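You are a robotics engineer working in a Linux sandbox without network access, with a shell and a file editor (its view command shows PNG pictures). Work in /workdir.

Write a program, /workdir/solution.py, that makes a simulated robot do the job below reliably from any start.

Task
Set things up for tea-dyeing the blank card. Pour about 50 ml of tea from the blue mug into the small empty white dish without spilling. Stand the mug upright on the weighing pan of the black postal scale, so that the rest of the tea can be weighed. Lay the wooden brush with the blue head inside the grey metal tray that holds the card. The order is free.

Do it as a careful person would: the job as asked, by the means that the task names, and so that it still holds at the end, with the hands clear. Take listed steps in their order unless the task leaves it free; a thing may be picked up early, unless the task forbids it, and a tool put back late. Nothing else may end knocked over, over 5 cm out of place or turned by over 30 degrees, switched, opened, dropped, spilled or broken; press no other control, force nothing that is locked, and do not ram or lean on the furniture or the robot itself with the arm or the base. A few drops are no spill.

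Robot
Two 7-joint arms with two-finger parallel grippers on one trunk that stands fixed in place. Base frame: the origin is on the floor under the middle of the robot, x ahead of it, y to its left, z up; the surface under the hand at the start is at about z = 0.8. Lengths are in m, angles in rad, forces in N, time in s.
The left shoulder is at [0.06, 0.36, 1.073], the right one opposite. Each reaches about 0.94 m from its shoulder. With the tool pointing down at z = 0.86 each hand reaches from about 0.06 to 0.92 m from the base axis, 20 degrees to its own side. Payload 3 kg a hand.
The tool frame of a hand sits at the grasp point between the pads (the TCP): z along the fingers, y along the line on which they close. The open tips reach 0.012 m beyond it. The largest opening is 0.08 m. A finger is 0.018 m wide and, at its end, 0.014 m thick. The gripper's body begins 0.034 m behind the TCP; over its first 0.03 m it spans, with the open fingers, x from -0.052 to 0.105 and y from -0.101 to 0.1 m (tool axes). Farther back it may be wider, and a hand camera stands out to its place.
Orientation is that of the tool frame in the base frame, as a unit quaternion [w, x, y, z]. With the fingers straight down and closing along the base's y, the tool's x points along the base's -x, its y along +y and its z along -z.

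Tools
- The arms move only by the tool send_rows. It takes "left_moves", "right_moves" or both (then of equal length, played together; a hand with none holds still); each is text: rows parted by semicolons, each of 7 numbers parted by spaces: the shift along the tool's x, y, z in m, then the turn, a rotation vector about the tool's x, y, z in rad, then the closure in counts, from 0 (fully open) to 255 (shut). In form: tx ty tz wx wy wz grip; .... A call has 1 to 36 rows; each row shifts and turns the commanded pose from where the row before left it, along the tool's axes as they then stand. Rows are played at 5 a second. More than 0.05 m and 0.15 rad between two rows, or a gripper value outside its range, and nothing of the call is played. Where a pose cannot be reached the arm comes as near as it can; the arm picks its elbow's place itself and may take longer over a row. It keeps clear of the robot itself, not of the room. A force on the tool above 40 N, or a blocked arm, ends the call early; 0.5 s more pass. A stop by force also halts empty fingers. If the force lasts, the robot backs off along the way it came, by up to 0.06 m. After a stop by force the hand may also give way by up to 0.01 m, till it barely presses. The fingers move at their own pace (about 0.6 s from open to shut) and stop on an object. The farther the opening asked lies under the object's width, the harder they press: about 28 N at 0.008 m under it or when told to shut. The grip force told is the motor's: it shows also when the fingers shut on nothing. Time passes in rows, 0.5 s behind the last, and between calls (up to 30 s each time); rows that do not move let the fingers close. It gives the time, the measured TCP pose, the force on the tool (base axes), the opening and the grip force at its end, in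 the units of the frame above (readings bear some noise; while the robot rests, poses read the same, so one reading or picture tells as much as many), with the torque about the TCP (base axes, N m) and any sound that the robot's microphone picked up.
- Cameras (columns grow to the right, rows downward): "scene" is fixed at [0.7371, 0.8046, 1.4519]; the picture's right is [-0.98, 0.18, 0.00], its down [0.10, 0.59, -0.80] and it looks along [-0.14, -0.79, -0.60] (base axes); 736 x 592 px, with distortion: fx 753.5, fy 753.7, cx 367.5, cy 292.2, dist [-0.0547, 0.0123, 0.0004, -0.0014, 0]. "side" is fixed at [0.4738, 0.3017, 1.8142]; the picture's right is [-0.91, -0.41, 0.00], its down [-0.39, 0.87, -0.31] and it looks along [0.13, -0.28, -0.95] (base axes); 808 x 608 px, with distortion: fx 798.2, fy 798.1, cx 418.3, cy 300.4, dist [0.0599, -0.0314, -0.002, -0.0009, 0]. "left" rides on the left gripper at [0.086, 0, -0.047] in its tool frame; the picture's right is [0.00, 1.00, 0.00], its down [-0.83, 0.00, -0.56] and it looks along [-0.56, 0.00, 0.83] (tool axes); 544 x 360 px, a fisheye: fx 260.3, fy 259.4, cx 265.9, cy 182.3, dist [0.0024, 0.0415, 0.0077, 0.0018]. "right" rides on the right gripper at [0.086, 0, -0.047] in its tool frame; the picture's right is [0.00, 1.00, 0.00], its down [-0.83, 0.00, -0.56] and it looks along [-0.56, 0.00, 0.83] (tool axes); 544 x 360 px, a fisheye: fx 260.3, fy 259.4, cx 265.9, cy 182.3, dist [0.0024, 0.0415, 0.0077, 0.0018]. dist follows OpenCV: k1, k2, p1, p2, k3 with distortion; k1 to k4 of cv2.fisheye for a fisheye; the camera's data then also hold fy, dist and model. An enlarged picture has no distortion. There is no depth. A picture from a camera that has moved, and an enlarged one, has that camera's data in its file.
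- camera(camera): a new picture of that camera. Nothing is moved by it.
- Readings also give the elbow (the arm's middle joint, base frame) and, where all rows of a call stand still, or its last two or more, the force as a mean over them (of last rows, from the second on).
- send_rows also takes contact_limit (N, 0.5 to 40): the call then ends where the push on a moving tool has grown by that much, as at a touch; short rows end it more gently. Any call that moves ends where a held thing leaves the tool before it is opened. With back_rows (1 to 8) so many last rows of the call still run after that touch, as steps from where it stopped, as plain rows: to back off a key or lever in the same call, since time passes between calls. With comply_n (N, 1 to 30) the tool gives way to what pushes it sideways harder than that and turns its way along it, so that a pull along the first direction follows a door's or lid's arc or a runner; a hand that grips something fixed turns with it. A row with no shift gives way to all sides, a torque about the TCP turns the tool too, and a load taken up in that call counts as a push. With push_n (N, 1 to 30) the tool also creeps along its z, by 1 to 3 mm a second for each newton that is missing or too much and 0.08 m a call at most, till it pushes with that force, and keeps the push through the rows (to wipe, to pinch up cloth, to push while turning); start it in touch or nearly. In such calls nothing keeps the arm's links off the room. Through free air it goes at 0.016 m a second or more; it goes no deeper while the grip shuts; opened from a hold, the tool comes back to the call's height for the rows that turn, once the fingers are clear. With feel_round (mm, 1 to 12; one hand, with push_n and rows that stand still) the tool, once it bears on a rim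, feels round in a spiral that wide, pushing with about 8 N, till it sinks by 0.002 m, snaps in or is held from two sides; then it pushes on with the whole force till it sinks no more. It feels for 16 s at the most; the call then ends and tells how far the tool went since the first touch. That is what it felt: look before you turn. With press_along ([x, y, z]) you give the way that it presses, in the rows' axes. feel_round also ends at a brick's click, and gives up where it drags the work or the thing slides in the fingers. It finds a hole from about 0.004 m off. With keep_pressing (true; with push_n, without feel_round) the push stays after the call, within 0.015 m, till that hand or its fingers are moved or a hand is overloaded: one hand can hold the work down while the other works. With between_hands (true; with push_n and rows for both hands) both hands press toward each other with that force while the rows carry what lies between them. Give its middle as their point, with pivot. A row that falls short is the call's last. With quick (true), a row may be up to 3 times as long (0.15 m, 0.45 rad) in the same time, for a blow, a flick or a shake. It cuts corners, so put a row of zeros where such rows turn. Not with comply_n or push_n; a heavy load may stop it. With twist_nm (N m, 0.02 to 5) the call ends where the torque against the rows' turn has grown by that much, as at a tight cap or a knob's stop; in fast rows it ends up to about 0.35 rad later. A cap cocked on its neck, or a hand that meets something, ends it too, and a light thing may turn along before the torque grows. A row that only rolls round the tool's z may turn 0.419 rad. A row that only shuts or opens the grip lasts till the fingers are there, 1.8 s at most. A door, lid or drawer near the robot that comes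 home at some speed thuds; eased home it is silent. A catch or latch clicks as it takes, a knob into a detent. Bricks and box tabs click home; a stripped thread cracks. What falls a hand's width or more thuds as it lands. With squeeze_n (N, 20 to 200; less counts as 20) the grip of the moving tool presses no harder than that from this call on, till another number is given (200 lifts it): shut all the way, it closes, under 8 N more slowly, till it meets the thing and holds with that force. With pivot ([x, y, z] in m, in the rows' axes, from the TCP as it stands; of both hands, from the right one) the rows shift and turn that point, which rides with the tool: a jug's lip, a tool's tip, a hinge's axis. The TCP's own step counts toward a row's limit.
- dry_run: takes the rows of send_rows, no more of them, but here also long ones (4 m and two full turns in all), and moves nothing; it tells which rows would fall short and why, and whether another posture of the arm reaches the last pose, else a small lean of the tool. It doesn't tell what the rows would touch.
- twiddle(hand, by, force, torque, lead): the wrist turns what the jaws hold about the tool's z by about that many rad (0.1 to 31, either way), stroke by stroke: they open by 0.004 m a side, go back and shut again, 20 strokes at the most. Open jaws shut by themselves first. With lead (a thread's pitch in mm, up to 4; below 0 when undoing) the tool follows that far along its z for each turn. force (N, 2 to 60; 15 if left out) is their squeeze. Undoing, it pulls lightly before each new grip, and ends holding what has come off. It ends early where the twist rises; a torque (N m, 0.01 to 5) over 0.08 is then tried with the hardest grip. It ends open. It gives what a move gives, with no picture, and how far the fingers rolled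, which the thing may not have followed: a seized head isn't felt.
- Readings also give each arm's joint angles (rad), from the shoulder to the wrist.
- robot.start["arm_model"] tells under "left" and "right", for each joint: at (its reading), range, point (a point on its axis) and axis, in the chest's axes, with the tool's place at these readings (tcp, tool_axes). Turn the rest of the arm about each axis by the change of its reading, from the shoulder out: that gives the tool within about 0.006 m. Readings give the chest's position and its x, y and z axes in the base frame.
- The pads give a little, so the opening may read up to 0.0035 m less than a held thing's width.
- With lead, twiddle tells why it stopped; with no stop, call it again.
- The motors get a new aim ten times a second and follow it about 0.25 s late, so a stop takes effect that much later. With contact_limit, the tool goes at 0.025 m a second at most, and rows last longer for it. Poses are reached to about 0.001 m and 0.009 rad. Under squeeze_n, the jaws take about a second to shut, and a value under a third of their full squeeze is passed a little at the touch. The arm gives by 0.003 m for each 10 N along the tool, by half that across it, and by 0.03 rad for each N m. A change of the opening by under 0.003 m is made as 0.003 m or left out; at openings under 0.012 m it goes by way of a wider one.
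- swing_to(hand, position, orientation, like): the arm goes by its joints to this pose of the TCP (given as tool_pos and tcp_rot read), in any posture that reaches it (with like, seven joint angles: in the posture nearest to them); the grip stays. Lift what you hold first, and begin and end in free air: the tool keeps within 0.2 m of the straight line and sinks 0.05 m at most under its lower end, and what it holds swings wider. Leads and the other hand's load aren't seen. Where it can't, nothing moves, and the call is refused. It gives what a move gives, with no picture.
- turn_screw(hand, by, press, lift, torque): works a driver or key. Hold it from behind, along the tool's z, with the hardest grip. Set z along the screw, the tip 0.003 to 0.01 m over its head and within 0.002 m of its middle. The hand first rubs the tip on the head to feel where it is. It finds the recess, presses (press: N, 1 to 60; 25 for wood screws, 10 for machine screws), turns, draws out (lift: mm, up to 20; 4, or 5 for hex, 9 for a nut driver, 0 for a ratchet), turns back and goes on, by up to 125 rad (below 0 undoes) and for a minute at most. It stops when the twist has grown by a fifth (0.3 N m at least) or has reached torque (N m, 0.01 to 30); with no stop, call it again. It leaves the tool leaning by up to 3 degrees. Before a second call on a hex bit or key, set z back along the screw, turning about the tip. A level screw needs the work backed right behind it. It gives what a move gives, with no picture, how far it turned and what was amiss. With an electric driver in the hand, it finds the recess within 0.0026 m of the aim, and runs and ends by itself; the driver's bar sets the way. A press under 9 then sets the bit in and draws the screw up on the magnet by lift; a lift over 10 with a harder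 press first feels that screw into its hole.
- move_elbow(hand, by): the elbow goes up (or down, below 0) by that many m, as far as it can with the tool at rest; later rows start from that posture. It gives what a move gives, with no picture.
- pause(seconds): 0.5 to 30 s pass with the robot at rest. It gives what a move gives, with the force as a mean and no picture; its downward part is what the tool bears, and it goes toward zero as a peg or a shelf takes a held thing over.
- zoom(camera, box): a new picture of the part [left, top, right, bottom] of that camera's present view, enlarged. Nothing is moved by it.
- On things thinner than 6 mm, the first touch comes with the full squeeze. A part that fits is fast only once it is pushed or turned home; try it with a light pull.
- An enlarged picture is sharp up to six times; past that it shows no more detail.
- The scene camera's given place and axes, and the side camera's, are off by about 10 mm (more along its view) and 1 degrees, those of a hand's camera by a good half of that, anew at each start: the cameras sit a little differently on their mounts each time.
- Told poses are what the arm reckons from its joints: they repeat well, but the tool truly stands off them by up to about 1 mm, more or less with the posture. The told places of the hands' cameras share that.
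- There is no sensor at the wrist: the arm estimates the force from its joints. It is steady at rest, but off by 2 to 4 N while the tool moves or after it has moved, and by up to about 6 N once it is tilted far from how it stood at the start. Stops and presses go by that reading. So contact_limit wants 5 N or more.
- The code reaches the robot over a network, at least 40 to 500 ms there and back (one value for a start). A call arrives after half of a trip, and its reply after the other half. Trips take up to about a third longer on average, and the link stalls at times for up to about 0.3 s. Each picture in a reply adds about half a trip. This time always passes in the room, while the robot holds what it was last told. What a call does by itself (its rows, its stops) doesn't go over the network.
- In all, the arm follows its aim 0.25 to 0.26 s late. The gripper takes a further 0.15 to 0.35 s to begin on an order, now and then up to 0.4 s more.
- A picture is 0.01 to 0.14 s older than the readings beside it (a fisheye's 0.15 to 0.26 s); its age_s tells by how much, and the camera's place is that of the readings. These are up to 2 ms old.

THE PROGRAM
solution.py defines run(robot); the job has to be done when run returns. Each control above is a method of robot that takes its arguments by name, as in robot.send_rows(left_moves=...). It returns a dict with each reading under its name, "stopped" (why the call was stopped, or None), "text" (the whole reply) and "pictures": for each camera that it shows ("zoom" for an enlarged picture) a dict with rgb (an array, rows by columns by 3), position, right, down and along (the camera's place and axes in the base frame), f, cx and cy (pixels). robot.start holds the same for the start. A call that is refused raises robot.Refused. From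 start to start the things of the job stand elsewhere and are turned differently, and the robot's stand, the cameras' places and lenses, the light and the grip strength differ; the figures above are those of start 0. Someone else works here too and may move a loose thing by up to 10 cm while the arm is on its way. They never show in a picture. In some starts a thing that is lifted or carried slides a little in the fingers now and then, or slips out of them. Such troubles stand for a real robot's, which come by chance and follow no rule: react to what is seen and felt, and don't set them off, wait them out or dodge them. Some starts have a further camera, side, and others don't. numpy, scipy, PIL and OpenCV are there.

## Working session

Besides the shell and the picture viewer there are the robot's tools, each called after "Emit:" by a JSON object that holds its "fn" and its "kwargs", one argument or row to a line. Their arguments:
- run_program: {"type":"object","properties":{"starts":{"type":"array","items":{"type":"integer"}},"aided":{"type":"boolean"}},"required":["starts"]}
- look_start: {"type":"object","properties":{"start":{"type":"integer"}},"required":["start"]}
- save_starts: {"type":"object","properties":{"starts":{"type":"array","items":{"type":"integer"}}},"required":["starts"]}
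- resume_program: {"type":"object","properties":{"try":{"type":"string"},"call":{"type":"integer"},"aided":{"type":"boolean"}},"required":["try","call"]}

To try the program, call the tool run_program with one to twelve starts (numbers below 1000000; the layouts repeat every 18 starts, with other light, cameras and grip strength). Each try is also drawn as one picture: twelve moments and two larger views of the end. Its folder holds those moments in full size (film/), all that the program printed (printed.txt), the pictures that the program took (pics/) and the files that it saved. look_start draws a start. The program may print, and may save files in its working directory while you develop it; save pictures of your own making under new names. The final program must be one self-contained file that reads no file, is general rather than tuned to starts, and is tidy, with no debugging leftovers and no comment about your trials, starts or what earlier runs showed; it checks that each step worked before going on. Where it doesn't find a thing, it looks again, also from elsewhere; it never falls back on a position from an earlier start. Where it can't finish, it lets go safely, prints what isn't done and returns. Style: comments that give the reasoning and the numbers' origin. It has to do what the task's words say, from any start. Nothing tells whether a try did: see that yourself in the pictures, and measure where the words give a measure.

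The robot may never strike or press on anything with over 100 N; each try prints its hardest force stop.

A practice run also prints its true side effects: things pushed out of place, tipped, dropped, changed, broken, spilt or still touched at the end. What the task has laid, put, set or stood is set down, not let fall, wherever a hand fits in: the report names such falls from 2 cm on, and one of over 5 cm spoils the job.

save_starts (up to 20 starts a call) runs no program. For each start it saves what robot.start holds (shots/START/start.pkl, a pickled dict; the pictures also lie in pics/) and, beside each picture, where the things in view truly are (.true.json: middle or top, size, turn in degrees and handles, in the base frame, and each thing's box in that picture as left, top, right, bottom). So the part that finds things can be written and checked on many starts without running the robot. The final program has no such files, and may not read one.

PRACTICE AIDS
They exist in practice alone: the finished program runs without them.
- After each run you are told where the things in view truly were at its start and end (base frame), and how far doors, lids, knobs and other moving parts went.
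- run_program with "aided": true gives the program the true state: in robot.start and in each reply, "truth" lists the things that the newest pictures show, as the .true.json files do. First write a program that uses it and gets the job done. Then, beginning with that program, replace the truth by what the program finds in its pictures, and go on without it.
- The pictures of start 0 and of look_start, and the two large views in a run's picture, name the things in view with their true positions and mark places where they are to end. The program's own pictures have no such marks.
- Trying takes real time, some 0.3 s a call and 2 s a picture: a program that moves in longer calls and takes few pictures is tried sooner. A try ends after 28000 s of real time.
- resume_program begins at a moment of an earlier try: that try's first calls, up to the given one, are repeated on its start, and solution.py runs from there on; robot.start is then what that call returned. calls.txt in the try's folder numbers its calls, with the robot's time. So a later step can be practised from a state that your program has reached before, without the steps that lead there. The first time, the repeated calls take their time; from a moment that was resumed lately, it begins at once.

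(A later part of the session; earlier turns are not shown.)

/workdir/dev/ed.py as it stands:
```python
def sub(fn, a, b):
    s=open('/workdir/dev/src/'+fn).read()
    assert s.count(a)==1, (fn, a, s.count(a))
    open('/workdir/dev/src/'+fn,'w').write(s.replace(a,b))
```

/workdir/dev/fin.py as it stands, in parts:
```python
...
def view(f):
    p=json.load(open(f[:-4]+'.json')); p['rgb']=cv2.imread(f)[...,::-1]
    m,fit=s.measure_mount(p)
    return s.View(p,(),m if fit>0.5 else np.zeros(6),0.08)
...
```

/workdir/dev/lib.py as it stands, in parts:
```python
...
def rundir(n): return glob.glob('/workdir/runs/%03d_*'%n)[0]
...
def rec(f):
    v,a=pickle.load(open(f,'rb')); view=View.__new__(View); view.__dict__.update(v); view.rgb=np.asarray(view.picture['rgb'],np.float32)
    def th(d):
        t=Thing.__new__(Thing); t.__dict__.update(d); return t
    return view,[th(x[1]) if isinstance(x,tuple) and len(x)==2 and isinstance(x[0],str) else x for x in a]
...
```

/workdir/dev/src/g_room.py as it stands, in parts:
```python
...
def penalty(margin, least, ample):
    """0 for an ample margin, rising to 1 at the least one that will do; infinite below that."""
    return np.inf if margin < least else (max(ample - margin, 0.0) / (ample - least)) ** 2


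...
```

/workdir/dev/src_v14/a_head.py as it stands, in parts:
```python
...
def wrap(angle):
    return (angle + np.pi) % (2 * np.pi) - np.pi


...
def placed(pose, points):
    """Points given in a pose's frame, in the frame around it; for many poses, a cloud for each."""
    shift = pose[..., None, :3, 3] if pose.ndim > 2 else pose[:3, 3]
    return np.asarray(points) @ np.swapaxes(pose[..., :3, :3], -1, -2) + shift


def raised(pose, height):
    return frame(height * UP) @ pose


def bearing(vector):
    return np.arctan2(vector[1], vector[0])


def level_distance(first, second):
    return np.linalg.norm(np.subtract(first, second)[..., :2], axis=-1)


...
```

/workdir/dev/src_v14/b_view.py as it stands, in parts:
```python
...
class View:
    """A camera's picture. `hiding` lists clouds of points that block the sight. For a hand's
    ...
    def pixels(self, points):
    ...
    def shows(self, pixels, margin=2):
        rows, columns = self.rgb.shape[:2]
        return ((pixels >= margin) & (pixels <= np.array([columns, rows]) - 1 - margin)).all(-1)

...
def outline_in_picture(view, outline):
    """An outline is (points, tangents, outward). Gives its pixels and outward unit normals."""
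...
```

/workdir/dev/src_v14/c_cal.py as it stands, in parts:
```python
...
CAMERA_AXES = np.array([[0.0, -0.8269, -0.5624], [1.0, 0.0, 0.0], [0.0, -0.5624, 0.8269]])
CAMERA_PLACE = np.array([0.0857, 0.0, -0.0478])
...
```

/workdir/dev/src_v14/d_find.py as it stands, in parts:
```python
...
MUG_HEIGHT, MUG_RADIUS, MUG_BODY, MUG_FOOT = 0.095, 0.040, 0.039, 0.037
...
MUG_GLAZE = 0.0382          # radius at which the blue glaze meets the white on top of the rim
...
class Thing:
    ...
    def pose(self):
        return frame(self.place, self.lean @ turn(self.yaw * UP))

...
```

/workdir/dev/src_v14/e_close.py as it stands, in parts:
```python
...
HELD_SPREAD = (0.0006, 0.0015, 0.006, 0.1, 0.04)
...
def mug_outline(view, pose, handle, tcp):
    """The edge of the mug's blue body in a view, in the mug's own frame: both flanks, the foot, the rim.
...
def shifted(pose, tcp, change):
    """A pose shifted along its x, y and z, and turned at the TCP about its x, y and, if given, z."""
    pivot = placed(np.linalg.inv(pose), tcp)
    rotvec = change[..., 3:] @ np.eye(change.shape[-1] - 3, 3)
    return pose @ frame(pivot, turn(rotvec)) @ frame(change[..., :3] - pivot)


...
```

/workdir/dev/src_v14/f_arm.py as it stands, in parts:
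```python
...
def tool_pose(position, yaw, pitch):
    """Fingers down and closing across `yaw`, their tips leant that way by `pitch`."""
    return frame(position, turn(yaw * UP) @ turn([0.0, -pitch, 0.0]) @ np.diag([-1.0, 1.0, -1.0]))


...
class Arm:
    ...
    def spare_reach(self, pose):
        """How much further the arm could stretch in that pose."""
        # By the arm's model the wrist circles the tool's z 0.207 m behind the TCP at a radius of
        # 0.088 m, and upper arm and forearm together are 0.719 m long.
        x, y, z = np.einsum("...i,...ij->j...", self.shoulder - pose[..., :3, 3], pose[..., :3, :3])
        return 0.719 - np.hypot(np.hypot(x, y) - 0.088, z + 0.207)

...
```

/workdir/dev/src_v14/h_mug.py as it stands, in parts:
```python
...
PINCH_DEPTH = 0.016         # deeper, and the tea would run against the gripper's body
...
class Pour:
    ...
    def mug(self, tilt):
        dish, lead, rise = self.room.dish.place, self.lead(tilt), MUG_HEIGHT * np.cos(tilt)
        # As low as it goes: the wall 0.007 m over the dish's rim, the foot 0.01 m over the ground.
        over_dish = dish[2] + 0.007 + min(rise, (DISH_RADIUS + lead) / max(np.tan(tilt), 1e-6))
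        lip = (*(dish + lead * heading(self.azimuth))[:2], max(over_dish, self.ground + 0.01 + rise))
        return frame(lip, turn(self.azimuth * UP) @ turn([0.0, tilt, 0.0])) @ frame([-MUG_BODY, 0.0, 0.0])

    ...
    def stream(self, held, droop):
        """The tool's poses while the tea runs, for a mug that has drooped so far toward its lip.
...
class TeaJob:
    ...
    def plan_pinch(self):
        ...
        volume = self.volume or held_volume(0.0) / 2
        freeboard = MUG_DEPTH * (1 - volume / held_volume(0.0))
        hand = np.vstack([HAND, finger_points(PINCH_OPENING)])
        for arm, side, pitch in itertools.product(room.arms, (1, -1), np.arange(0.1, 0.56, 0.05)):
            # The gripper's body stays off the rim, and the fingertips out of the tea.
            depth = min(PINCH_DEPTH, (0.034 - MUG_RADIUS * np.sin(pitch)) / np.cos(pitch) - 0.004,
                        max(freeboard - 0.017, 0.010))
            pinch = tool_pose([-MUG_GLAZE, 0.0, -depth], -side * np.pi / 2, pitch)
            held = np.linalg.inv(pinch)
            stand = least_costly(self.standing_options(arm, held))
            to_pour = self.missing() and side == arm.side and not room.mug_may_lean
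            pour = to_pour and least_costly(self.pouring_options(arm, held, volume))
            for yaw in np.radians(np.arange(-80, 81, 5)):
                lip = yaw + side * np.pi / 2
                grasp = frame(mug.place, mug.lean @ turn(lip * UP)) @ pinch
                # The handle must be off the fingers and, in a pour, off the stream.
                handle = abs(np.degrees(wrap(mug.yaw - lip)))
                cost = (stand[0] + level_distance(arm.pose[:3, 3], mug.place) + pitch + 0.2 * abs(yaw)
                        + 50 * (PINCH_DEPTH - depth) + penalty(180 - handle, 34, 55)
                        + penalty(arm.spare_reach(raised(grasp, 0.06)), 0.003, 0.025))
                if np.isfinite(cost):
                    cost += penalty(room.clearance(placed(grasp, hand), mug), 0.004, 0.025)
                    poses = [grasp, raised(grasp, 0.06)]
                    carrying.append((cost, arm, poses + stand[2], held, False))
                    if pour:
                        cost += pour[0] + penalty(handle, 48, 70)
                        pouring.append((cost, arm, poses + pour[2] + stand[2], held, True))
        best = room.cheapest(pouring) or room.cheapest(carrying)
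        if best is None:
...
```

```bash
cd /workdir/dev; cat src/g_room.py; cat src/c_cal.py
```

```text
# ------------------------------------------------------------------ the counter and the ways over it

SHELF_Z, SHELF_DEPTH = 1.43, 0.24
# Where the hands look over the counter from, in turn: x, y (mirrored for the right hand), z, pitch.
LOOKOUTS = [(0.48, 0.17, 1.12, 0.1), (0.58, 0.22, 1.06, -0.15), (0.44, 0.28, 1.04, 0.3), (0.62, 0.15, 1.08, 0.05)]
# Where a hand waits, by its side; on the right the room ends sooner.
REST = {1: (0.38, 0.45, 1.12), -1: (0.38, -0.30, 1.12)}
# Loads are carried just clear of what lies below, so that one that slips doesn't fall far, and in
# short legs with a look at the hold after each, so that one that has sunk doesn't drag anything far.
CARRY_GAP, CARRY_LEG, CARRY_SPEED = 0.013, 0.06, 0.13
LOW = 0.05                  # a load goes over things up to this height, and round taller ones


def penalty(margin, least, ample):
    """0 for an ample margin, rising to 1 at the least one that will do; infinite below that."""
    return np.inf if margin < least else (max(ample - margin, 0.0) / (ample - least)) ** 2


def least_costly(options):
    """The best of tuples that begin with their cost."""
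    return min(options, key=lambda one: one[0])


class Room:
    """What is known about the counter, and the hands' moves and looks above it."""

    def __init__(self, robot):
        self.robot = robot
        self.arms = [Arm(robot, "left"), Arm(robot, "right")]
        self.old_views = [arm.view_of(robot.start["pictures"][arm.name]) for arm in self.arms]
        self.wall = np.inf
        self.scale = self.tray = self.dish = self.mug = self.brush = None
        self.bystanders = {}
        self.fixed_mounts = {}      # for the fixed cameras that have seen the dish: how they sit
        self.hard_to_see = set()    # things that were in their place though a loaded hand didn't see them
        self.mug_may_lean = False   # since it slipped, or was let go over an edge

    def things(self, but=None):
        known = [self.scale, self.tray, self.dish, self.mug, self.brush, *itertools.chain(*self.bystanders.values())]
        if self.mug is not None and self.mug is not but:
            # Its handle, on either side: straight before the body and straight behind it look alike.
            known.append(Thing(self.mug.place, self.mug.yaw, (0.12, 0.0), 0.02))
        return [thing for thing in known if thing is not None and thing is not but]

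    def clearance(self, points, but=None):
        """The least gap between a cloud of points (or each of many) and the wall, the shelf or a thing."""
        to_wall = self.wall - points[..., 0]
        gaps = np.minimum(to_wall, np.maximum(SHELF_Z - points[..., 2], to_wall - SHELF_DEPTH))
        for thing in self.things(but):
            gaps = np.minimum(gaps, thing.gaps(points))
        return gaps.min(-1)

    def room_round(self, arm, pose):
        """The least gap round an empty hand in a pose (or each of many), the waiting hand counted in."""
        points, other = placed(pose, np.vstack([HAND, finger_points(arm.width)])), REST[-arm.side]
        to_other = np.maximum(level_distance(points, other) - 0.115, other[2] - 0.02 - points[..., 2])
        return np.minimum(self.clearance(points), to_other.min(-1))

    def ground(self, points, margin=0.012, but=None):
        """For each point, the z of the counter or of the highest low thing within `margin` of it."""
        tops = np.full(points.shape[:-1], COUNTER_Z)
        for thing in self.things(but):
            if thing.top < COUNTER_Z + LOW:
                tops = np.maximum(tops, thing.top * (thing.beside(points) < margin))
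        return tops

    def over_edge(self, place):
        """Whether a mug at that place has uneven ground under it."""
        return np.ptp(self.ground(circle_outline(place, MUG_RADIUS)[0], 0.005)) > 0

    def on_counter(self, survey, near=None):
        """The cells of the counter's top; with `near`, those to which it may have been moved."""
        ahead = survey.cells[..., 0]
        cells = (ahead < self.wall + 0.004) & (ahead > self.wall - COUNTER_DEPTH)
        return cells if near is None else cells & (level_distance(survey.cells, near.place) < near.size[0] / 2 + 0.15)

    def travel(self, arm, goal):
        """Move an empty hand: straight if that is clear, else by way of poses higher up and further back."""
        arm.raise_elbow()
        ways = [[goal]] + [[frame(shift) @ arm.pose, frame(shift) @ goal, goal]
                           for shift in ((-0.01, 0, 0.05), (-0.04, 0, 0.10), (-0.14, 0, 0.10))]

        def room_along(way):
            poses = np.array([pose for pair in zip([arm.pose, *way], way) for pose in glide(*pair)])
            return min(self.room_round(arm, poses).min(), 0.025)

        rooms = np.array([room_along(way) for way in ways])
        if rooms[0] < rooms.max() - 0.003: print("detour", np.round(rooms, 3))  #DEV
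        return all(arm.go(pose) for pose in ways[np.argmax(rooms > rooms.max() - 0.003)])

    def low_way(self, arm, goal, bow, delay):
        """A way for the load to over a goal, bowed to one side, that turns only after a share `delay` of it.

        Gives its cost; rows of the distance gone, the load's x, y, z and its yaw; and the distances
        at which the load is about to pass over an edge.
        """
        start, shares = arm.load_pose(), np.linspace(0, 1, 25)
        shift = (goal - start)[:3, 3] * (1, 1, 0)
        places = start[:3, 3] + np.outer(shares, shift) + np.outer(4 * bow * shares * (1 - shares), np.cross(UP, shift))
        spin = wrap(tool_yaw(goal @ np.linalg.inv(arm.held))) - wrap(tool_yaw(arm.pose))
        spin += wrap(bearing(goal[:3, 0]) - bearing(start[:3, 0]) - spin)
        yaws = bearing(start[:3, 0]) + spin * np.maximum(shares - delay, 0) / (1 - delay)
        # A turn counts as the way of a point 0.2 m out.
        gone = np.cumsum(np.r_[0.0, np.hypot(level_distance(places[1:], places[:-1]), 0.2 * np.diff(yaws))] + 1e-6)
        load = placed(level_pose(places, yaws), np.vstack(arm.shape))
        lifts = CARRY_GAP + (self.ground(load) - load[..., 2]).max(1)
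        edges = gone[np.diff(lifts, prepend=0.0) > 0.004]
        lifts = (lifts - 0.7 * np.abs(gone - gone[:, None])).max(1)
        places[:, 2] += lifts
        load[..., 2] += lifts[:, None]
        tools = level_pose(places, yaws)[2::2] @ np.linalg.inv(arm.held)
        margins = np.array([self.clearance(placed(tools, HAND)), self.clearance(load[2::2]), arm.spare_reach(tools),
                            places[2::2, 0] - 0.03 - (self.wall - COUNTER_DEPTH)])
        height = load[1:, :, 2].min(1) - COUNTER_Z - CARRY_GAP
        # A slip over the dish would be far worse than over the tray's rim, which is half as high.
        cost = gone[-1] + np.diff(gone) @ (height / 0.018) ** 3 + 30 * np.maximum(0.01 - margins, 0).sum()
        return cost, np.column_stack([gone, places, yaws]), edges

    def carry(self, arm, goal, holds):
        """Take the load, upright, to over a pose. False if it is stopped, or holds() fails after a leg.

        What holds() notes of the load's pose and shape in the hand is made up for in the next leg.
        """
        _, way, edges = least_costly(self.low_way(arm, goal, bow, delay) for delay in (0.0, 0.4)
                                     for bow in (0.0, -0.15, 0.15, -0.3, 0.3, -0.5, 0.5))
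        # A load that has sunk in the fingers would shove what it is to pass over, so legs end before edges.
        ends, lowest = [0.0], np.vstack(arm.shape)[:, 2].min()
        for mark in sorted({*edges, way[-1, 0]}):
            ends.extend(np.linspace(ends[-1], mark, int((mark - ends[-1]) / CARRY_LEG) + 2)[1:])
        for begin, length in zip(ends, np.diff(ends)):
            gone = begin + length * np.r_[0.0, eased(length / CARRY_SPEED), 1.0]
            rows = np.array([np.interp(gone, way[:, 0], column) for column in way.T[1:]]).T
            rows[:, 2] += lowest - np.vstack(arm.shape)[:, 2].min()
            first, *poses = level_pose(rows[:, :3], rows[:, 3]) @ np.linalg.inv(arm.held)
            done = arm.play(glide(arm.pose, first, 0.06) + poses)
            print("leg", arm.last["t"], round(length, 3), np.round(arm.pose[:3, 3], 3), arm.width)  #DEV
            if not (holds() and done):
                return False
        return True

    def free_place(self, arm):
        """The nearest upright pose of the load with bare counter under and around it, else where it came from."""
        start = level_pose(arm.load_pose()[:3, 3], bearing(arm.load_pose()[:3, 0]))
        steps = np.arange(-0.2, 0.201, 0.02)
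        for shift in sorted(itertools.product(steps, steps, [0.0]), key=np.linalg.norm):
            pose = frame(shift) @ start
            load, tool = placed(pose, np.vstack(arm.shape)), pose @ np.linalg.inv(arm.held)
            bare = self.ground(load).max() == COUNTER_Z and load[:, 0].min() > self.wall - COUNTER_DEPTH + 0.03
            if bare and arm.spare_reach(tool) > 0.003 and self.clearance(np.vstack([load, placed(tool, HAND)])) > 0.004:
                return pose
        return arm.source

    def carry_aside(self, arm, holds, missed=None, spots=()):
        """Take the load to over the nearest of a bare place, where it came from, and these `spots`.

        `missed` is a thing that wasn't seen in its place, and so may be anywhere within 0.1 m of it.
        """
        if missed is not None:
            missed.radius += 0.1
        here = arm.load_pose()[:3, 3]
        goal = min([self.free_place(arm), arm.source, *spots], key=lambda spot: level_distance(spot[:3, 3], here))
        if holds():
            self.carry(arm, goal, holds)
        if missed is not None:
            missed.radius -= 0.1

    def rest(self, arm):
        pose = tool_pose(REST[arm.side], 0.0, 0.1)
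        if arm.held is None and level_distance(arm.pose[:3, 3], pose[:3, 3]) > 0.02:
            self.travel(arm, pose)

    def make_way(self, arm):
        """Take the other hand out of this one's way."""
        for other in self.arms:
            if other is not arm:
                self.rest(other)

    def cheapest(self, options):
        """Of (cost, arm, poses, ...), the cheapest whose poses the arm really reaches; or None."""
        for option in sorted((one for one in options if np.isfinite(one[0])), key=lambda one: one[0])[:40:3]:
            self.make_way(option[1])
            if option[1].can_play(option[2]):
                return option
        return None

    def survey(self, *wanted):
        """Find all things anew, looking from one place after another till the wanted ones are seen."""
        missing = wanted
        for x, y, z, pitch in LOOKOUTS:
            # The hand that is further out goes first, so that the two don't meet.
            for arm in sorted(self.arms, key=lambda one: -one.pose[0, 3]):
                self.travel(arm, tool_pose((x, arm.side * y, z), 0.0, pitch))
            views, earlier = [arm.look() for arm in self.arms], self.old_views
            # Earlier pictures fill in what the fingers hide, but mislead if something was moved since.
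            for chosen in [views + earlier, views] if earlier else [views]:
                seen = self.interpret(Survey(chosen), views, "dish" in missing)
                missing = [name for name in missing if name not in seen]
                if not missing:
                    self.old_views = []
                    return
            self.old_views = views
        self.old_views = []
        raise Trouble("not found: " + ", ".join(missing))

    def interpret(self, survey, views, with_dish):
        """Note what a survey shows, and give the names of the things seen. `views` are the hands' present ones."""
        if not np.isfinite(self.wall):
            self.wall = find_wall(survey)
        counter = self.on_counter(survey)
        self.bystanders.update(find_bystanders(survey, counter))
        scale = find_scale(survey, counter, self.scale)
        seen = {"scale": scale, "tray": find_tray(survey, counter, scale or self.scale),
                "mug": find_mug(survey, counter, scale or self.scale, self.mug_may_lean),
                "brush": find_brush(survey, counter)}
        # The two cameras may disagree by more than the width of the brush's handle.
        for view in views:
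            seen["brush"] = seen["brush"] or find_brush(Survey([view]), counter)
        bare = counter & survey.off([scale, seen["tray"], seen["mug"], *self.bystanders.get("green", [])], 0.01)
        # Other round things can pass for the white dish on the map, but not in an enlarged picture.
        for ring in find_rings(survey, bare, DISH_RIDGE, DISH_HEIGHT) if with_dish else []:
            rim = circle_outline(ring.place, DISH_RADIUS)[0]
            arm, view = max(zip(self.arms, views), key=lambda pair: in_sight(pair[1], rim).mean()
                            - level_distance(pair[1].position, ring.place))
            seen["dish"] = confirm_dish(arm.zoom(view, ring.place, 0.065), ring)
            if seen["dish"]:
                tins = find_rings(survey, bare & survey.off([seen["dish"]], 0.02), TIN_RADIUS, TIN_HEIGHT)
                self.bystanders["tin"] = [tin for tin in tins[:1] if tin.score > 0.25]
                break
        seen = {name: thing for name, thing in seen.items() if thing is not None}
        vars(self).update(seen)
        report(self, seen)  #DEV
        return seen

    def look_at(self, arm, place, height, aside=0.0, least_slant=0.6):
        """A picture from `height` over a place and before it, as steep as the arm's reach allows."""
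        options = []
        outward = bearing(place - arm.shoulder)
        for yaw, pitch, more in itertools.product(outward + np.radians(np.arange(-45, 46, 15)),
                                                  least_slant + np.linspace(-0.5, 0.0, 6), (0.0, 0.04, 0.08)):
            # The place then lies between the picture's edge and the fingertips.
            slant = max(least_slant, pitch + 0.38)
            eye = place + (height + more) * (UP - np.tan(slant) * heading(yaw)) + aside * heading(yaw + np.pi / 2)
            pose = tool_pose(eye, yaw, pitch) @ frame(-CAMERA_PLACE)
            cost = (pitch + 0.3 * abs(yaw - outward / 2) + 10 * more + penalty(arm.spare_reach(pose), 0.005, 0.03)
                    + penalty(self.room_round(arm, pose), 0.012, 0.035))
            options.append((cost, arm, [pose]))
        best = self.cheapest(options)
        if best is None:
            raise Trouble("there is no place to look from")
        self.travel(arm, best[2][0])
        return arm.look()

    def find_again(self, arm, name, height, aside=0.0):
        """Look at a thing from close by, since someone may have moved it.

        If it isn't seen from two places, the whole counter is surveyed. Gives the picture in which
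        it was found, else None.
        """
        thing = getattr(self, name)
        for higher, further in ((0.0, 0.0), (0.07, 0.05 * arm.side)):
            view = self.look_at(arm, thing.place, height + higher, aside + further)
            survey = Survey([view], thing)
            cells = self.on_counter(survey, thing)
            if name == "dish":
                dishes = (confirm_dish(arm.zoom(view, ring.place, 0.065), ring)
                          for ring in find_rings(survey, cells, DISH_RIDGE, DISH_HEIGHT))
                found = next(filter(None, dishes), None)
            elif name == "brush":
                found = find_brush(survey, cells)
            elif name == "mug":
                found = find_mug(survey, cells, self.scale, False)
            else:
                found = {"tray": find_tray, "scale": find_scale}[name](survey, cells, self.scale)
            print("again", name, None if found is None else (np.round(found.place, 4), round(np.degrees(found.yaw)), round(float(found.score), 2)))  #DEV
            if found is not None:
                setattr(self, name, found)
                return view
        self.survey(name)
        return None

    def find_slipped_mug(self, arm):
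        """Find a mug that may lean, and note whether it still may.

        One view doesn't tell its tilt, and a steep one shows no wall of a mug that leans toward it.
        """
        views = [self.look_at(arm, self.mug.place, 0.13, aside, least_slant=0.9) for aside in (-0.1, 0.1)]
        survey = Survey(views, self.mug)
        mug = find_mug(survey, self.on_counter(survey, self.mug), self.scale, True)
        if mug is None:
            self.survey("mug")
        else:
            self.mug = mug
        self.mug_may_lean = self.mug.lean[2, 2] < 1.0 or self.over_edge(self.mug.place)

    def look_for_missed(self, arm, name, height):
        """Find a thing that a loaded hand didn't see in its place."""
        before = getattr(self, name).place
        self.find_again(arm, name, height)
        if level_distance(before, getattr(self, name).place) < 0.01:
            self.hard_to_see.add(name)

    def align_fixed_cameras(self):
        """Their told places are off by up to 0.04 m at the counter; tie them to the dish, where they see it."""
        for camera in sorted({"scene", "side"} & set(self.robot.start["pictures"]) - set(self.fixed_mounts)):
            view = self.fixed_view(camera, 0.1)
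            seen = view and confirm_dish(view, self.dish, 0.04)
            if seen:
                self.fixed_mounts[camera] = np.r_[(self.dish.place - seen.place) @ view.axes, np.zeros(3)]

    def fixed_view(self, camera, radius):
        """A fixed camera's enlarged picture of the dish's place, or None."""
        hiding = [cloud for arm in self.arms for cloud in arm.bulk()]
        view = View(self.robot.start["pictures"][camera], hiding, self.fixed_mounts.get(camera, np.zeros(6)))
        return view.zoom(self.robot, camera, self.dish.place, radius)

    def dish_in_place(self, arm, view, follow):
        """Whether the dish is still where it was, by the loaded hand's view or else by a fixed camera.

        With `follow`, a small shift passes, and is noted.
        """
        seen = confirm_dish(arm.zoom(view, self.dish.place, 0.065), self.dish, least=4)
        for camera in self.fixed_mounts:
            if seen is None:
                view = self.fixed_view(camera, 0.065)
                seen = view and confirm_dish(view, self.dish, least=4)
        # A part of the rim tells its place to about 0.005 m, the whole of it better.
        if seen and level_distance(seen.place, self.dish.place) > 0.006:
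            if not follow:
                return False
            self.dish = seen
        return seen is not None or "dish" in self.hard_to_see


# ------------------------------------------------------------------ the hand's own camera

# The camera's told axes (columns: right, down, along) and place in the tool frame.
CAMERA_AXES = np.array([[0.0, -0.8269, -0.5624], [1.0, 0.0, 0.0], [0.0, -0.5624, 0.8269]])
CAMERA_PLACE = np.array([0.0857, 0.0, -0.0478])
# The black pad of a fully open finger, as a box in the tool frame (measured in its pictures).
PAD_X, PAD_INNER, PAD_OUTER, PAD_TOP, PAD_END = 0.0092, 0.0401, 0.0485, -0.005, 0.009


def pad_outline():
    """The edges of both pads that the camera sees against something lighter."""
    x, inner, outer, top, end = PAD_X, PAD_INNER, PAD_OUTER, PAD_TOP, PAD_END
    edges = [((x, outer, top + 0.002), (x, outer, end - 0.002), (0, 1, 0)),
             ((x, inner + 0.001, end), (x, outer - 0.0015, end), (0, 0, 1)),
             ((-x, inner + 0.001, top), (-x, outer - 0.002, top), (0, 0, -1)),
             ((-x, inner, top + 0.001), (-x, inner, top + 0.005), (0, -1, 0)),
             ((0.003 - x, outer, top), (x - 0.003, outer, top), (0, 1, 0))]
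    rows = [np.array([point, unit(np.subtract(last, first)), outward]) * (1, side, 1)
            for side in (1, -1) for first, last, outward in edges
            for point in np.linspace(first, last, 6)]
    return tuple(np.stack(rows, 1))


def measure_mount(picture):
    """How the camera sits off its told place, from where it sees the open fingers' pads.

    The told place is off by up to 15 mm. Tied to the pads, whatever lies near the fingers is
    measured to about a millimetre. Gives the mount and the share of the pads' edges found.
    """
    view = View({**picture, "position": np.zeros(3), "right": (1, 0, 0), "down": (0, 1, 0),
                 "along": (0, 0, 1)})
    points, tangents, outward = pad_outline()

    def model(mount):
        axes = CAMERA_AXES @ turn(mount[3:])
        return (points - CAMERA_PLACE - CAMERA_AXES @ mount[:3]) @ axes, tangents @ axes, outward @ axes

    image = cv2.GaussianBlur(view.brightness(), (0, 0), 0.7)
    across, along = np.arange(-0.012, 0.0121, 0.001), np.arange(-0.020, 0.0201, 0.002)
    shifts = np.stack(np.meshgrid(across, across, along), -1).reshape(-1, 3)
    normals = outline_in_picture(view, model(np.zeros(6)))[1]
    pixels = view.pixels(model(np.zeros(6))[0] - shifts[:, None])
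    step = sample(image, pixels + 2.5 * normals) - sample(image, pixels - 2.5 * normals)
    start = np.r_[shifts[np.clip(step, -0.5, 0.7).mean(1).argmax()], np.zeros(3)]
    mount, on_edge = fit_outline(view, image, model, start, [0.005] * 6, (4, 2, 2), 0.05)
    return mount, on_edge.mean()


def in_sight(view, points):
    """Which points a camera sees, past its own hand and whatever else hides them."""
    pixels = view.pixels(points)
    seen = view.shows(pixels)
    if view.hiding:
        seen &= sample(cv2.dilate(view.shadow(view.hiding), np.ones((9, 9))), pixels) < 0.5
    if view.opening is None:
        return seen
    sight = unit((np.asarray(points) - view.position) @ view.axes)
    in_tool = sight @ CAMERA_AXES.T
    # Where the line of sight crosses the plane of the fingers.
    crossing = CAMERA_PLACE + in_tool * (CAMERA_PLACE[0] / np.maximum(-in_tool[..., :1], 1e-6))
    y, z = np.abs(crossing[..., 1]), crossing[..., 2]
    hidden = (z < -0.022) | ((z < 0.020) & (y > view.opening / 2 - 0.012) & (y < view.opening / 2 + 0.045))
    return seen & (sight[..., 2] > 0.38) & ~hidden
```

```bash
cd /workdir/dev; cat > t41.py <<'E'
from lib import *
view,(guess,handle,tcp,spread)=rec(glob.glob(rundir(69)+'/rec12_fit_mug.pkl')[0])
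pic0=view.picture
for pitch in (0.1,0.25,0.4,0.55):
    depth=min(PINCH_DEPTH,(0.034-MUG_RADIUS*np.sin(pitch))/np.cos(pitch)-0.004)
    pinch=tool_pose([-MUG_GLAZE,0,-depth],-np.pi/2,pitch)
    ax=pinch[:3,:3]@CAMERA_AXES; eye=placed(pinch,CAMERA_PLACE)
    v=View({**pic0,'position':eye,'right':ax[:,0],'down':ax[:,1],'along':ax[:,2]})
    P('pitch',pitch,'eye',eye,np.degrees(bearing(eye)).round())
    for off in (-50,-40,-30,-25,-20,-15,-10,0,10,15,20,25,30):
        h=bearing(eye)+np.radians(off)
        o=mug_outline(v,np.eye(4),h,pinch[:3,3]); o=o[:,v.shows(v.pixels(o[0]),6)]
        px,n=outline_in_picture(v,tuple(o))
        J=np.array([((v.pixels(placed(shifted(np.eye(4),pinch[:3,3],np.eye(5)[k]*1e-5),o[0]))-px)*n).sum(-1)/1e-5 for k in range(5)]).T
        C=np.linalg.inv(J.T@J/1.5**2+np.diag(1/np.array(HELD_SPREAD)**2))
        sd=np.sqrt(np.diag(C)); P('  off',off,len(px),(sd[:3]*1000).round(1),np.degrees(sd[3:]).round(1))
E
python3 t41.py; grep -n "def tool_pose" -A8 src/f_arm.py
```

```text
pitch 0.1 eye [-0.0382  0.09    0.023 ] 113.0
  off -50 53 [0.3 0.6 0.5] [0.4 0.2]
  off -40 50 [0.3 0.7 0.5] [0.4 0.2]
  off -30 48 [0.3 0.6 0.5] [0.4 0.2]
  off -25 45 [0.3 0.6 0.5] [0.4 0.2]
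  off -20 42 [0.3 0.6 0.4] [0.4 0.2]
  off -15 41 [0.3 0.6 0.4] [0.4 0.2]
  off -10 41 [0.3 0.5 0.4] [0.4 0.2]
  off 0 46 [0.3 0.5 0.4] [0.4 0.2]
  off 10 41 [0.4 0.5 0.5] [0.4 0.3]
  off 15 42 [0.4 0.6 0.5] [0.4 0.3]
  off 20 43 [0.4 0.6 0.5] [0.4 0.2]
  off 25 47 [0.3 0.5 0.5] [0.4 0.2]
  off 30 50 [0.3 0.5 0.4] [0.3 0.2]
pitch 0.25 eye [-0.0382  0.0949  0.0091] 112.0
  off -50 53 [0.3 0.6 0.3] [0.4 0.2]
  off -40 51 [0.3 0.7 0.3] [0.5 0.2]
  off -30 48 [0.3 0.7 0.4] [0.5 0.3]
  off -25 45 [0.3 0.9 0.4] [0.6 0.3]
  off -20 41 [0.3 0.7 0.3] [0.5 0.3]
  off -15 40 [0.3 0.7 0.3] [0.5 0.3]
  off -10 39 [0.3 0.6 0.3] [0.5 0.3]
  off 0 42 [0.3 0.5 0.3] [0.5 0.3]
  off 10 40 [0.5 0.6 0.3] [0.4 0.3]
  off 15 42 [0.4 0.6 0.3] [0.4 0.3]
  off 20 43 [0.4 0.6 0.3] [0.4 0.3]
  off 25 48 [0.4 0.6 0.3] [0.4 0.3]
  off 30 51 [0.3 0.5 0.3] [0.4 0.2]
pitch 0.4 eye [-0.0382  0.0975 -0.0053] 111.0
  off -50 53 [0.3 0.5 0.2] [0.5 0.3]
  off -40 52 [0.3 0.5 0.2] [0.5 0.3]
  off -30 49 [0.3 0.6 0.2] [0.5 0.3]
  off -25 46 [0.3 0.6 0.3] [0.6 0.3]
  off -20 41 [0.3 0.8 0.3] [0.6 0.3]
  off -15 39 [0.3 0.8 0.3] [0.6 0.3]
  off -10 39 [0.3 0.6 0.2] [0.5 0.3]
  off 0 44 [0.3 0.5 0.2] [0.4 0.3]
  off 10 41 [0.4 0.5 0.2] [0.4 0.3]
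  off 15 42 [0.4 0.5 0.2] [0.4 0.3]
  off 20 44 [0.4 0.5 0.2] [0.4 0.3]
  off 25 49 [0.3 0.5 0.2] [0.4 0.3]
  off 30 52 [0.3 0.5 0.2] [0.4 0.3]
pitch 0.55 eye [-0.0382  0.098  -0.0154] 111.0
  off -50 53 [0.3 0.5 0.2] [0.5 0.4]
  off -40 53 [0.3 0.5 0.2] [0.5 0.4]
  off -30 50 [0.3 0.5 0.3] [0.5 0.4]
  off -25 46 [0.4 0.7 0.3] [0.6 0.4]
  off -20 37 [0.4 0.9 0.3] [0.8 0.4]
  off -15 34 [0.4 1.  0.3] [0.8 0.4]
  off -10 34 [0.4 0.7 0.3] [0.7 0.4]
  off 0 43 [0.3 0.5 0.2] [0.4 0.3]
  off 10 36 [0.4 0.5 0.3] [0.5 0.5]
  off 15 37 [0.4 0.5 0.3] [0.5 0.4]
  off 20 40 [0.4 0.5 0.2] [0.5 0.4]
  off 25 49 [0.4 0.5 0.2] [0.4 0.4]
  off 30 52 [0.3 0.4 0.2] [0.4 0.4]
11:def tool_pose(position, yaw, pitch):
12-    """Fingers down and closing across `yaw`, their tips leant that way by `pitch`."""
13-    return frame(position, turn(yaw * UP) @ turn([0.0, -pitch, 0.0]) @ np.diag([-1.0, 1.0, -1.0]))
14-
15-
16-def tool_yaw(pose):
17-    return bearing(-pose[:3, 0])
18-
19-
```

```bash
cd /workdir/dev; sed -i 's/^    v=View({\*\*pic0,\(.*\)})$/    v=View({**pic0,\1},(),view.mount)/' t41.py; sed -i 's/^pic0=view.picture/pic0=view.picture; P(view.mount,view.focal,view.centre,view.rgb.shape)/' t41.py; python3 t41.py; cat src/f_arm.py
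```

```text
[-0.001  -0.0047  0.017   0.0011  0.0011  0.0009] [260.3 259.4] [265.9 182.3] (360, 544, 3)
pitch 0.1 eye [-0.0382  0.09    0.023 ] 113.0
  off -50 40 [0.4 0.5 0.4] [0.4 0.4]
  off -40 40 [0.4 0.6 0.5] [0.5 0.4]
  off -30 35 [0.4 0.7 0.6] [0.5 0.4]
  off -25 35 [0.4 0.7 0.6] [0.5 0.4]
  off -20 32 [0.4 0.5 0.4] [0.4 0.4]
  off -15 27 [0.4 0.6 0.4] [0.4 0.4]
  off -10 26 [0.4 0.6 0.4] [0.4 0.4]
  off 0 26 [0.4 0.4 0.5] [0.5 0.4]
  off 10 26 [0.5 0.5 0.4] [0.4 0.5]
  off 15 28 [0.5 0.5 0.4] [0.4 0.5]
  off 20 29 [0.5 0.5 0.4] [0.4 0.5]
  off 25 34 [0.4 0.5 0.3] [0.4 0.4]
  off 30 38 [0.4 0.4 0.3] [0.3 0.4]
pitch 0.25 eye [-0.0382  0.0949  0.0091] 112.0
  off -50 32 [0.4 0.6 1. ] [0.8 0.5]
  off -40 32 [0.4 0.6 1. ] [0.8 0.5]
  off -30 29 [0.4 0.8 1. ] [1.1 0.5]
  off -25 27 [0.4 0.8 1. ] [1.2 0.5]
  off -20 24 [0.4 1.2 1. ] [1.3 0.5]
  off -15 20 [0.4 1.4 1.3] [1.8 0.5]
  off -10 17 [0.4 1.4 4.3] [3.7 0.5]
  off 0 16 [0.4 0.5 1.6] [0.9 0.5]
  off 10 18 [0.6 0.5 3.8] [1.5 1.7]
  off 15 20 [0.6 0.5 3.7] [1.5 1.7]
  off 20 22 [0.6 0.5 3.5] [1.4 1.5]
  off 25 27 [0.5 0.5 1. ] [0.7 0.6]
  off 30 30 [0.4 0.5 1.1] [0.7 0.7]
pitch 0.4 eye [-0.0382  0.0975 -0.0053] 111.0
  off -50 33 [0.4 0.6 0.7] [0.7 0.5]
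  off -40 32 [0.4 0.6 0.7] [0.8 0.5]
  off -30 29 [0.4 0.6 0.8] [1.  0.5]
  off -25 29 [0.4 0.6 0.7] [0.9 0.5]
  off -20 26 [0.4 0.8 0.7] [1.1 0.5]
  off -15 20 [0.4 1.3 1.3] [2.5 0.5]
  off -10 18 [0.4 1.4 3.6] [3.9 0.5]
  off 0 14 [0.4 0.5 1.4] [1.3 0.5]
  off 10 18 [0.6 0.5 3.4] [1.6 1.8]
  off 15 20 [0.6 0.5 3.4] [1.6 1.8]
  off 20 22 [0.5 0.5 3.1] [1.5 1.6]
  off 25 29 [0.4 0.5 0.9] [0.7 0.6]
  off 30 30 [0.4 0.5 0.9] [0.7 0.6]
pitch 0.55 eye [-0.0382  0.098  -0.0154] 111.0
  off -50 35 [0.4 0.5 0.6] [0.6 0.4]
  off -40 33 [0.4 0.6 0.6] [0.7 0.4]
  off -30 31 [0.4 0.6 0.6] [0.9 0.4]
  off -25 29 [0.4 0.7 0.7] [1.  0.4]
  off -20 29 [0.4 0.6 0.6] [0.8 0.4]
  off -15 24 [0.4 0.9 0.7] [1.3 0.4]
  off -10 19 [0.4 1.4 3.3] [3.9 0.4]
  off 0 13 [0.4 1.5 3.9] [4.4 0.5]
  off 10 18 [0.6 0.5 3.3] [1.6 1.8]
  off 15 20 [0.6 0.5 3.2] [1.6 1.8]
  off 20 22 [0.5 0.5 3. ] [1.4 1.6]
  off 25 30 [0.4 0.4 0.7] [0.6 0.6]
  off 30 32 [0.4 0.4 0.7] [0.6 0.5]
# ------------------------------------------------------------------ the arms

ROW_TIME = 0.2
OPEN, SHUT = 0, 255


def grip_for(opening):
    return round(SHUT * (1 - opening / 0.08))


def tool_pose(position, yaw, pitch):
    """Fingers down and closing across `yaw`, their tips leant that way by `pitch`."""
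    return frame(position, turn(yaw * UP) @ turn([0.0, -pitch, 0.0]) @ np.diag([-1.0, 1.0, -1.0]))


def tool_yaw(pose):
    return bearing(-pose[:3, 0])


def spare_turn(pose):
    """How much further the wrist could turn about the upright: its last joint has more range to the right."""
    return min(np.radians(88) - tool_yaw(pose), np.radians(115) + tool_yaw(pose))


def step_between(first, second):
    """The row that leads from one pose to the next."""
    step = np.linalg.inv(first) @ second
    return np.r_[step[:3, 3], Rotation.from_matrix(step[:3, :3]).as_rotvec()]


def eased(seconds):
    """How much of a move is done after each row, if it eases in and out so that tea doesn't slosh.

    `seconds` is how long it would last at its top speed throughout.
    """
    shares = np.linspace(0, 1, int(1.5 * seconds / ROW_TIME) + 2)[1:]
    return shares ** 2 * (3 - 2 * shares)


def glide(start, end, speed=0.22, spin=0.65):
    """A pose for each row of a straight move."""
    step = step_between(start, end)
    seconds = max(np.linalg.norm(step[:3]) / speed, np.linalg.norm(step[3:]) / spin)
    return [start @ frame(share * step[:3], turn(share * step[3:])) for share in eased(seconds)]


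class Arm:
    """One arm with its hand and camera."""

    def __init__(self, robot, name):
        self.robot, self.name = robot, name
        self.side = 1 if name == "left" else -1
        self.shoulder = np.add(robot.start["chest position"], robot.start["arm_model"][name]["point"][0])
        self.grip = OPEN
        self.held = None        # the pose of what the hand carries, in the tool frame
        self.shape = []         # its shape, as clouds of points in its own frame
        self.source = None      # the pose in which it was picked up
        self.mount, self.mount_fit = np.zeros(6), 0.0
        self.note(robot.start)

    def note(self, reply):
        w, x, y, z = reply[self.name + "_tcp_rot"]
        self.pose = frame(reply[self.name + "_tool_pos"], Rotation.from_quat([x, y, z, w]).as_matrix())
        self.width = reply[self.name + "_grip_width"]
        self.roll = reply[self.name + "_joint angles"][2]
        self.stopped = reply["stopped"]
        DEVOPT[self.name + "out"] = max(DEVOPT.get(self.name + "out", 0), self.side * reply[self.name + "_elbow"][1])  #DEV
        self.last = reply  #DEV

    def take(self, pose, shape):
        """Note that the hand now holds something of that shape in that pose."""
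        self.held, self.shape, self.source = np.linalg.inv(self.pose) @ pose, shape, pose

    def load_pose(self):
        return self.pose @ self.held

    def load(self):
        """What the hand carries, as clouds of points."""
        return [] if self.held is None else [placed(self.load_pose(), points) for points in self.shape]

    def bulk(self):
        """The hand and its load, as clouds of points."""
        return [placed(self.pose, part) for part in HAND_PARTS] + self.load()

    def rows(self, poses):
        steps = [step_between(*pair) for pair in zip([self.pose, *poses], poses)]
        return {self.name + "_moves": "; ".join(" ".join(f"{value:.5f}" for value in step) + f" {self.grip}"
                                                for step in steps)}

    def play(self, poses, **options):
        """Go through the poses, one a row. False if something ended the move early."""
        for first in range(0, len(poses), 36):
            self.note(self.robot.send_rows(**self.rows(poses[first:first + 36]), **options))
            if self.stopped:
                print("stopped", self.name, self.last["t"], self.stopped[:150], np.round(self.pose[:3, 3], 4), self.last[self.name + "_wrist_force"])  #DEV
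                return False
        return True

    def go(self, pose, speed=0.22, spin=0.65, **options):
        """Glide to a pose and come to rest. False if the hand didn't get there."""
        done = self.play(glide(self.pose, pose, speed, spin) + [pose], **options)
        miss = step_between(self.pose, pose)
        if done and (np.linalg.norm(miss[:3]) > 0.003 or np.linalg.norm(miss[3:]) > 0.02): print("missed", self.name, self.last["t"], np.round(pose[:3, 3], 3), np.round(miss, 4), self.last["text"][:200])  #DEV
        return done and np.linalg.norm(miss[:3]) < 0.008 and np.linalg.norm(miss[3:]) < 0.04

    def feel_down(self, distance):
        """Sink by up to that much, slowly enough for a soft stop. True if it met something."""
        # 0.0015 m a row: the stop comes 0.25 s late, which then adds about 6 N.
        poses = [raised(self.pose, -down) for down in np.arange(0.0015, distance + 0.001, 0.0015)]
        return not self.play(poses, contact_limit=6.0)

    def set_grip(self, grip):
        self.grip = grip
        self.play([self.pose])

    def raise_elbow(self):
        """With the upper arm rolled, the elbow would swing out at the side wall as the hand draws back."""
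        if abs(self.roll) > 0.35:
            was = self.roll  #DEV
            self.note(self.robot.move_elbow(hand=self.name, by=0.1))
            print("elbow", self.name, self.last["t"], was, self.roll, self.last[self.name + "_elbow"], self.stopped)  #DEV

    def spare_reach(self, pose):
        """How much further the arm could stretch in that pose."""
        # By the arm's model the wrist circles the tool's z 0.207 m behind the TCP at a radius of
        # 0.088 m, and upper arm and forearm together are 0.719 m long.
        x, y, z = np.einsum("...i,...ij->j...", self.shoulder - pose[..., :3, 3], pose[..., :3, :3])
        return 0.719 - np.hypot(np.hypot(x, y) - 0.088, z + 0.207)

    def can_play(self, poses):
        try:
            reply = self.robot.dry_run(**self.rows(poses))
        except self.robot.Refused:
            return False
        if "every row" not in reply["text"]: print("dry", reply["text"][:160])  #DEV
        return self.name + " hand would fall short" not in reply

    def view_of(self, picture):
        """A picture of this hand's camera; with open fingers it also tells how the camera sits."""
        if self.width > 0.079 and self.mount_fit < 0.9:
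            mount, fit = measure_mount(picture)
            if fit > max(self.mount_fit, 0.5):
                self.mount, self.mount_fit = mount, fit
        return View(picture, self.load(), self.mount, self.width)

    def look(self):
        return self.view_of(self.robot.camera(camera=self.name)["pictures"][self.name])

    def zoom(self, view, place, radius):
        return view.zoom(self.robot, self.name, place, radius) or view


def box_points(low, high, step=0.02):
    """Points on the faces of a box."""
    lines = [np.linspace(a, b, int(abs(b - a) / step) + 2) for a, b in zip(low, high)]
    points = np.stack(np.meshgrid(*lines), -1).reshape(-1, 3)
    return points[(np.isclose(points, low) | np.isclose(points, high)).any(1)]


# The hand behind the fingers, in the tool frame: body, its thicker middle, camera, plug, wrist.
HAND_PARTS = [box_points((-0.023, -0.102, -0.112), (0.023, 0.102, -0.034)),
              box_points((-0.031, -0.05, -0.112), (0.031, 0.05, -0.034)),
              box_points((0.06, -0.02, -0.09), (0.112, 0.02, -0.047)),
              box_points((-0.054, -0.03, -0.09), (-0.031, 0.03, -0.046)),
              box_points((-0.056, -0.06, -0.29), (0.056, 0.09, -0.113), 0.03)]
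HAND = np.vstack(HAND_PARTS)


def finger_points(opening):
    return np.vstack([box_points((-0.01, side * opening / 2, -0.034), (0.01, side * (opening / 2 + 0.015), 0.01))
                      for side in (1, -1)])
```

```bash
cd /workdir/dev; cp -r src src_v14b 2>/dev/null; python3 t12.py > t12_before.txt; cat t12_before.txt; python3 - <<'E'
from ed import sub
sub('h_mug.py', """                # The handle must be off the fingers and, in a pour, off the stream.
                handle = abs(np.degrees(wrap(mug.yaw - lip)))
                cost = (stand[0] + level_distance(arm.pose[:3, 3], mug.place) + pitch + 0.2 * abs(yaw)
                        + 50 * (PINCH_DEPTH - depth) + penalty(180 - handle, 34, 55)
                        + penalty(arm.spare_reach(raised(grasp, 0.06)), 0.003, 0.025))
""", """                # The handle must be off the fingers and, in a pour, off the stream. Within 25 degrees
                # of the camera it would hide the mug's foot, which shows how the mug hangs.
                handle, off_camera = np.degrees(abs(wrap(mug.yaw - lip - np.array([0.0, camera]))))
                cost = (stand[0] + level_distance(arm.pose[:3, 3], mug.place) + pitch + 0.2 * abs(yaw)
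                        + 50 * (PINCH_DEPTH - depth) + penalty(180 - handle, 34, 55) + penalty(off_camera, 25, 40)
                        + penalty(arm.spare_reach(raised(grasp, 0.06)), 0.003, 0.025))
""")
sub('h_mug.py', """            held = np.linalg.inv(pinch)
            stand =""", """            held, camera = np.linalg.inv(pinch), bearing(placed(pinch, CAMERA_PLACE))
            stand =""")
E
python3 t12.py
```

```text
 0 l4 l1 l1 l1 l4 l4 l4 l2 l1 l1 l1 l1 l1 l3
 1 l1 l1 l1 l1 r5 l1 l4 l1 l2 l2 l5 l4 l4 r4
 2 r4 l1 l1 r5 r4 l1 l1 l4 l3 l3 l1 l5 r4 l3
 3 l2 l1 l1 l1 l2 l1 l1 l1 l1 l1 l1 l2 l1 l1
 4 r1 r1 r3 r1 r4 l5 r1 r4 r1 r4 r4 r4 R4 r1
 5 r1 l1 l1 l1 l1 r1 r3 r1 l1 l3 r3 l4 l1 l4
 6 r4 r4 r4 l5 l4 r3 l3 r2 r3 l4 r3 r1 r1 l1
 7 r4 l1 l1 l1 l5 l1 l1 l1 l1 l4 l1 l1 l1 l1
 8 l1 l1 l1 l1 l1 l1 l1 l1 l1 l1 l1 l1 l1 l1
 9 l1 l4 l4 l1 l2 l1 l1 l4 l1 l1 l2 l1 l1 l1
10 l1 l1 l1 l1 l1 l1 l1 l1 l1 l1 r4 l1 l1 L4
11 l3 l3 l3 l3 l5 l1 l4 l1 l1 l4 l3 l2 r5 l1
12 l1 l1 l1 l1 l1 l1 l2 l1 l1 l1 l1 l1 l4 l1
13 l1 l1 l1 l3 l1 l1 l1 l4 l1 l4 l1 l1 l1 l1
14 l4 l1 l1 l1 l1 l1 r4 l4 l1 r5 r5 r2 l4 l1
15 r2 r1 l4 l1 l1 l1 l4 l1 l1 r3 r4 r4 l4 l1
16 l5 l1 l3 l5 r5 l1 l4 L4 l4 l1 l4 l4 l1 l3
17 r2 r3 r1 r1 r1 r1 r1 r1 r1 r1 l3 r1 r1 r1
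141.44053030014038
 0 l4 l1 l1 l1 l4 r5 l4 l4 l1 l1 l1 l1 l1 l3
 1 l1 l1 l1 l2 r5 l1 l4 l1 l3 l2 l5 l4 r4 r4
 2 r4 l1 l1 r5 r4 l1 l1 l4 l3 r6 l1 l5 r4 r5
 3 r4 l1 l1 r4 l2 l1 l1 l1 l1 l1 l1 l2 l1 l1
 4 r1 r1 r4 r1 r1 l5 r1 r4 r1 r4 r4 r4 R4 r1
 5 l1 l1 l1 l1 l1 r1 r3 r1 l1 l3 r3 l4 l1 l4
 6 r4 r4 r4 l5 l4 r3 l3 r2 l3 l4 r3 r1 l3 l1
 7 r4 l1 l1 l1 r6 l1 l1 l1 l1 r4 l1 l1 l1 l1
 8 l1 l1 l1 l1 l1 l1 l1 l1 l1 l1 l1 l1 l1 l1
 9 l1 l4 l4 l1 l4 l1 l1 l4 l1 l1 l1 l1 l1 l1
10 l1 l1 l1 l1 l1 l1 l1 l1 l1 l1 r4 l1 l1 L4
11 r3 l5 l2 l3 l5 l1 l4 l1 l1 l4 l3 l2 r5 l1
12 l1 l1 l1 l1 l1 l1 l3 l1 l1 l1 l1 l1 l1 l1
13 l1 l1 l3 l3 l1 l1 l1 l4 l1 l4 l1 l1 l1 l1
14 l4 l1 l1 l1 l1 l1 r4 l4 l1 r5 r5 r2 l4 l1
15 r2 r1 l4 l1 l1 l1 l4 l1 l1 r3 r4 r4 l4 l1
16 l5 l1 l3 l5 r5 l1 l4 L4 l4 l1 l4 l3 l1 l3
17 r1 r3 r1 r1 r4 r1 l1 r1 r1 r1 l3 r1 r1 r1
131.40427327156067
```

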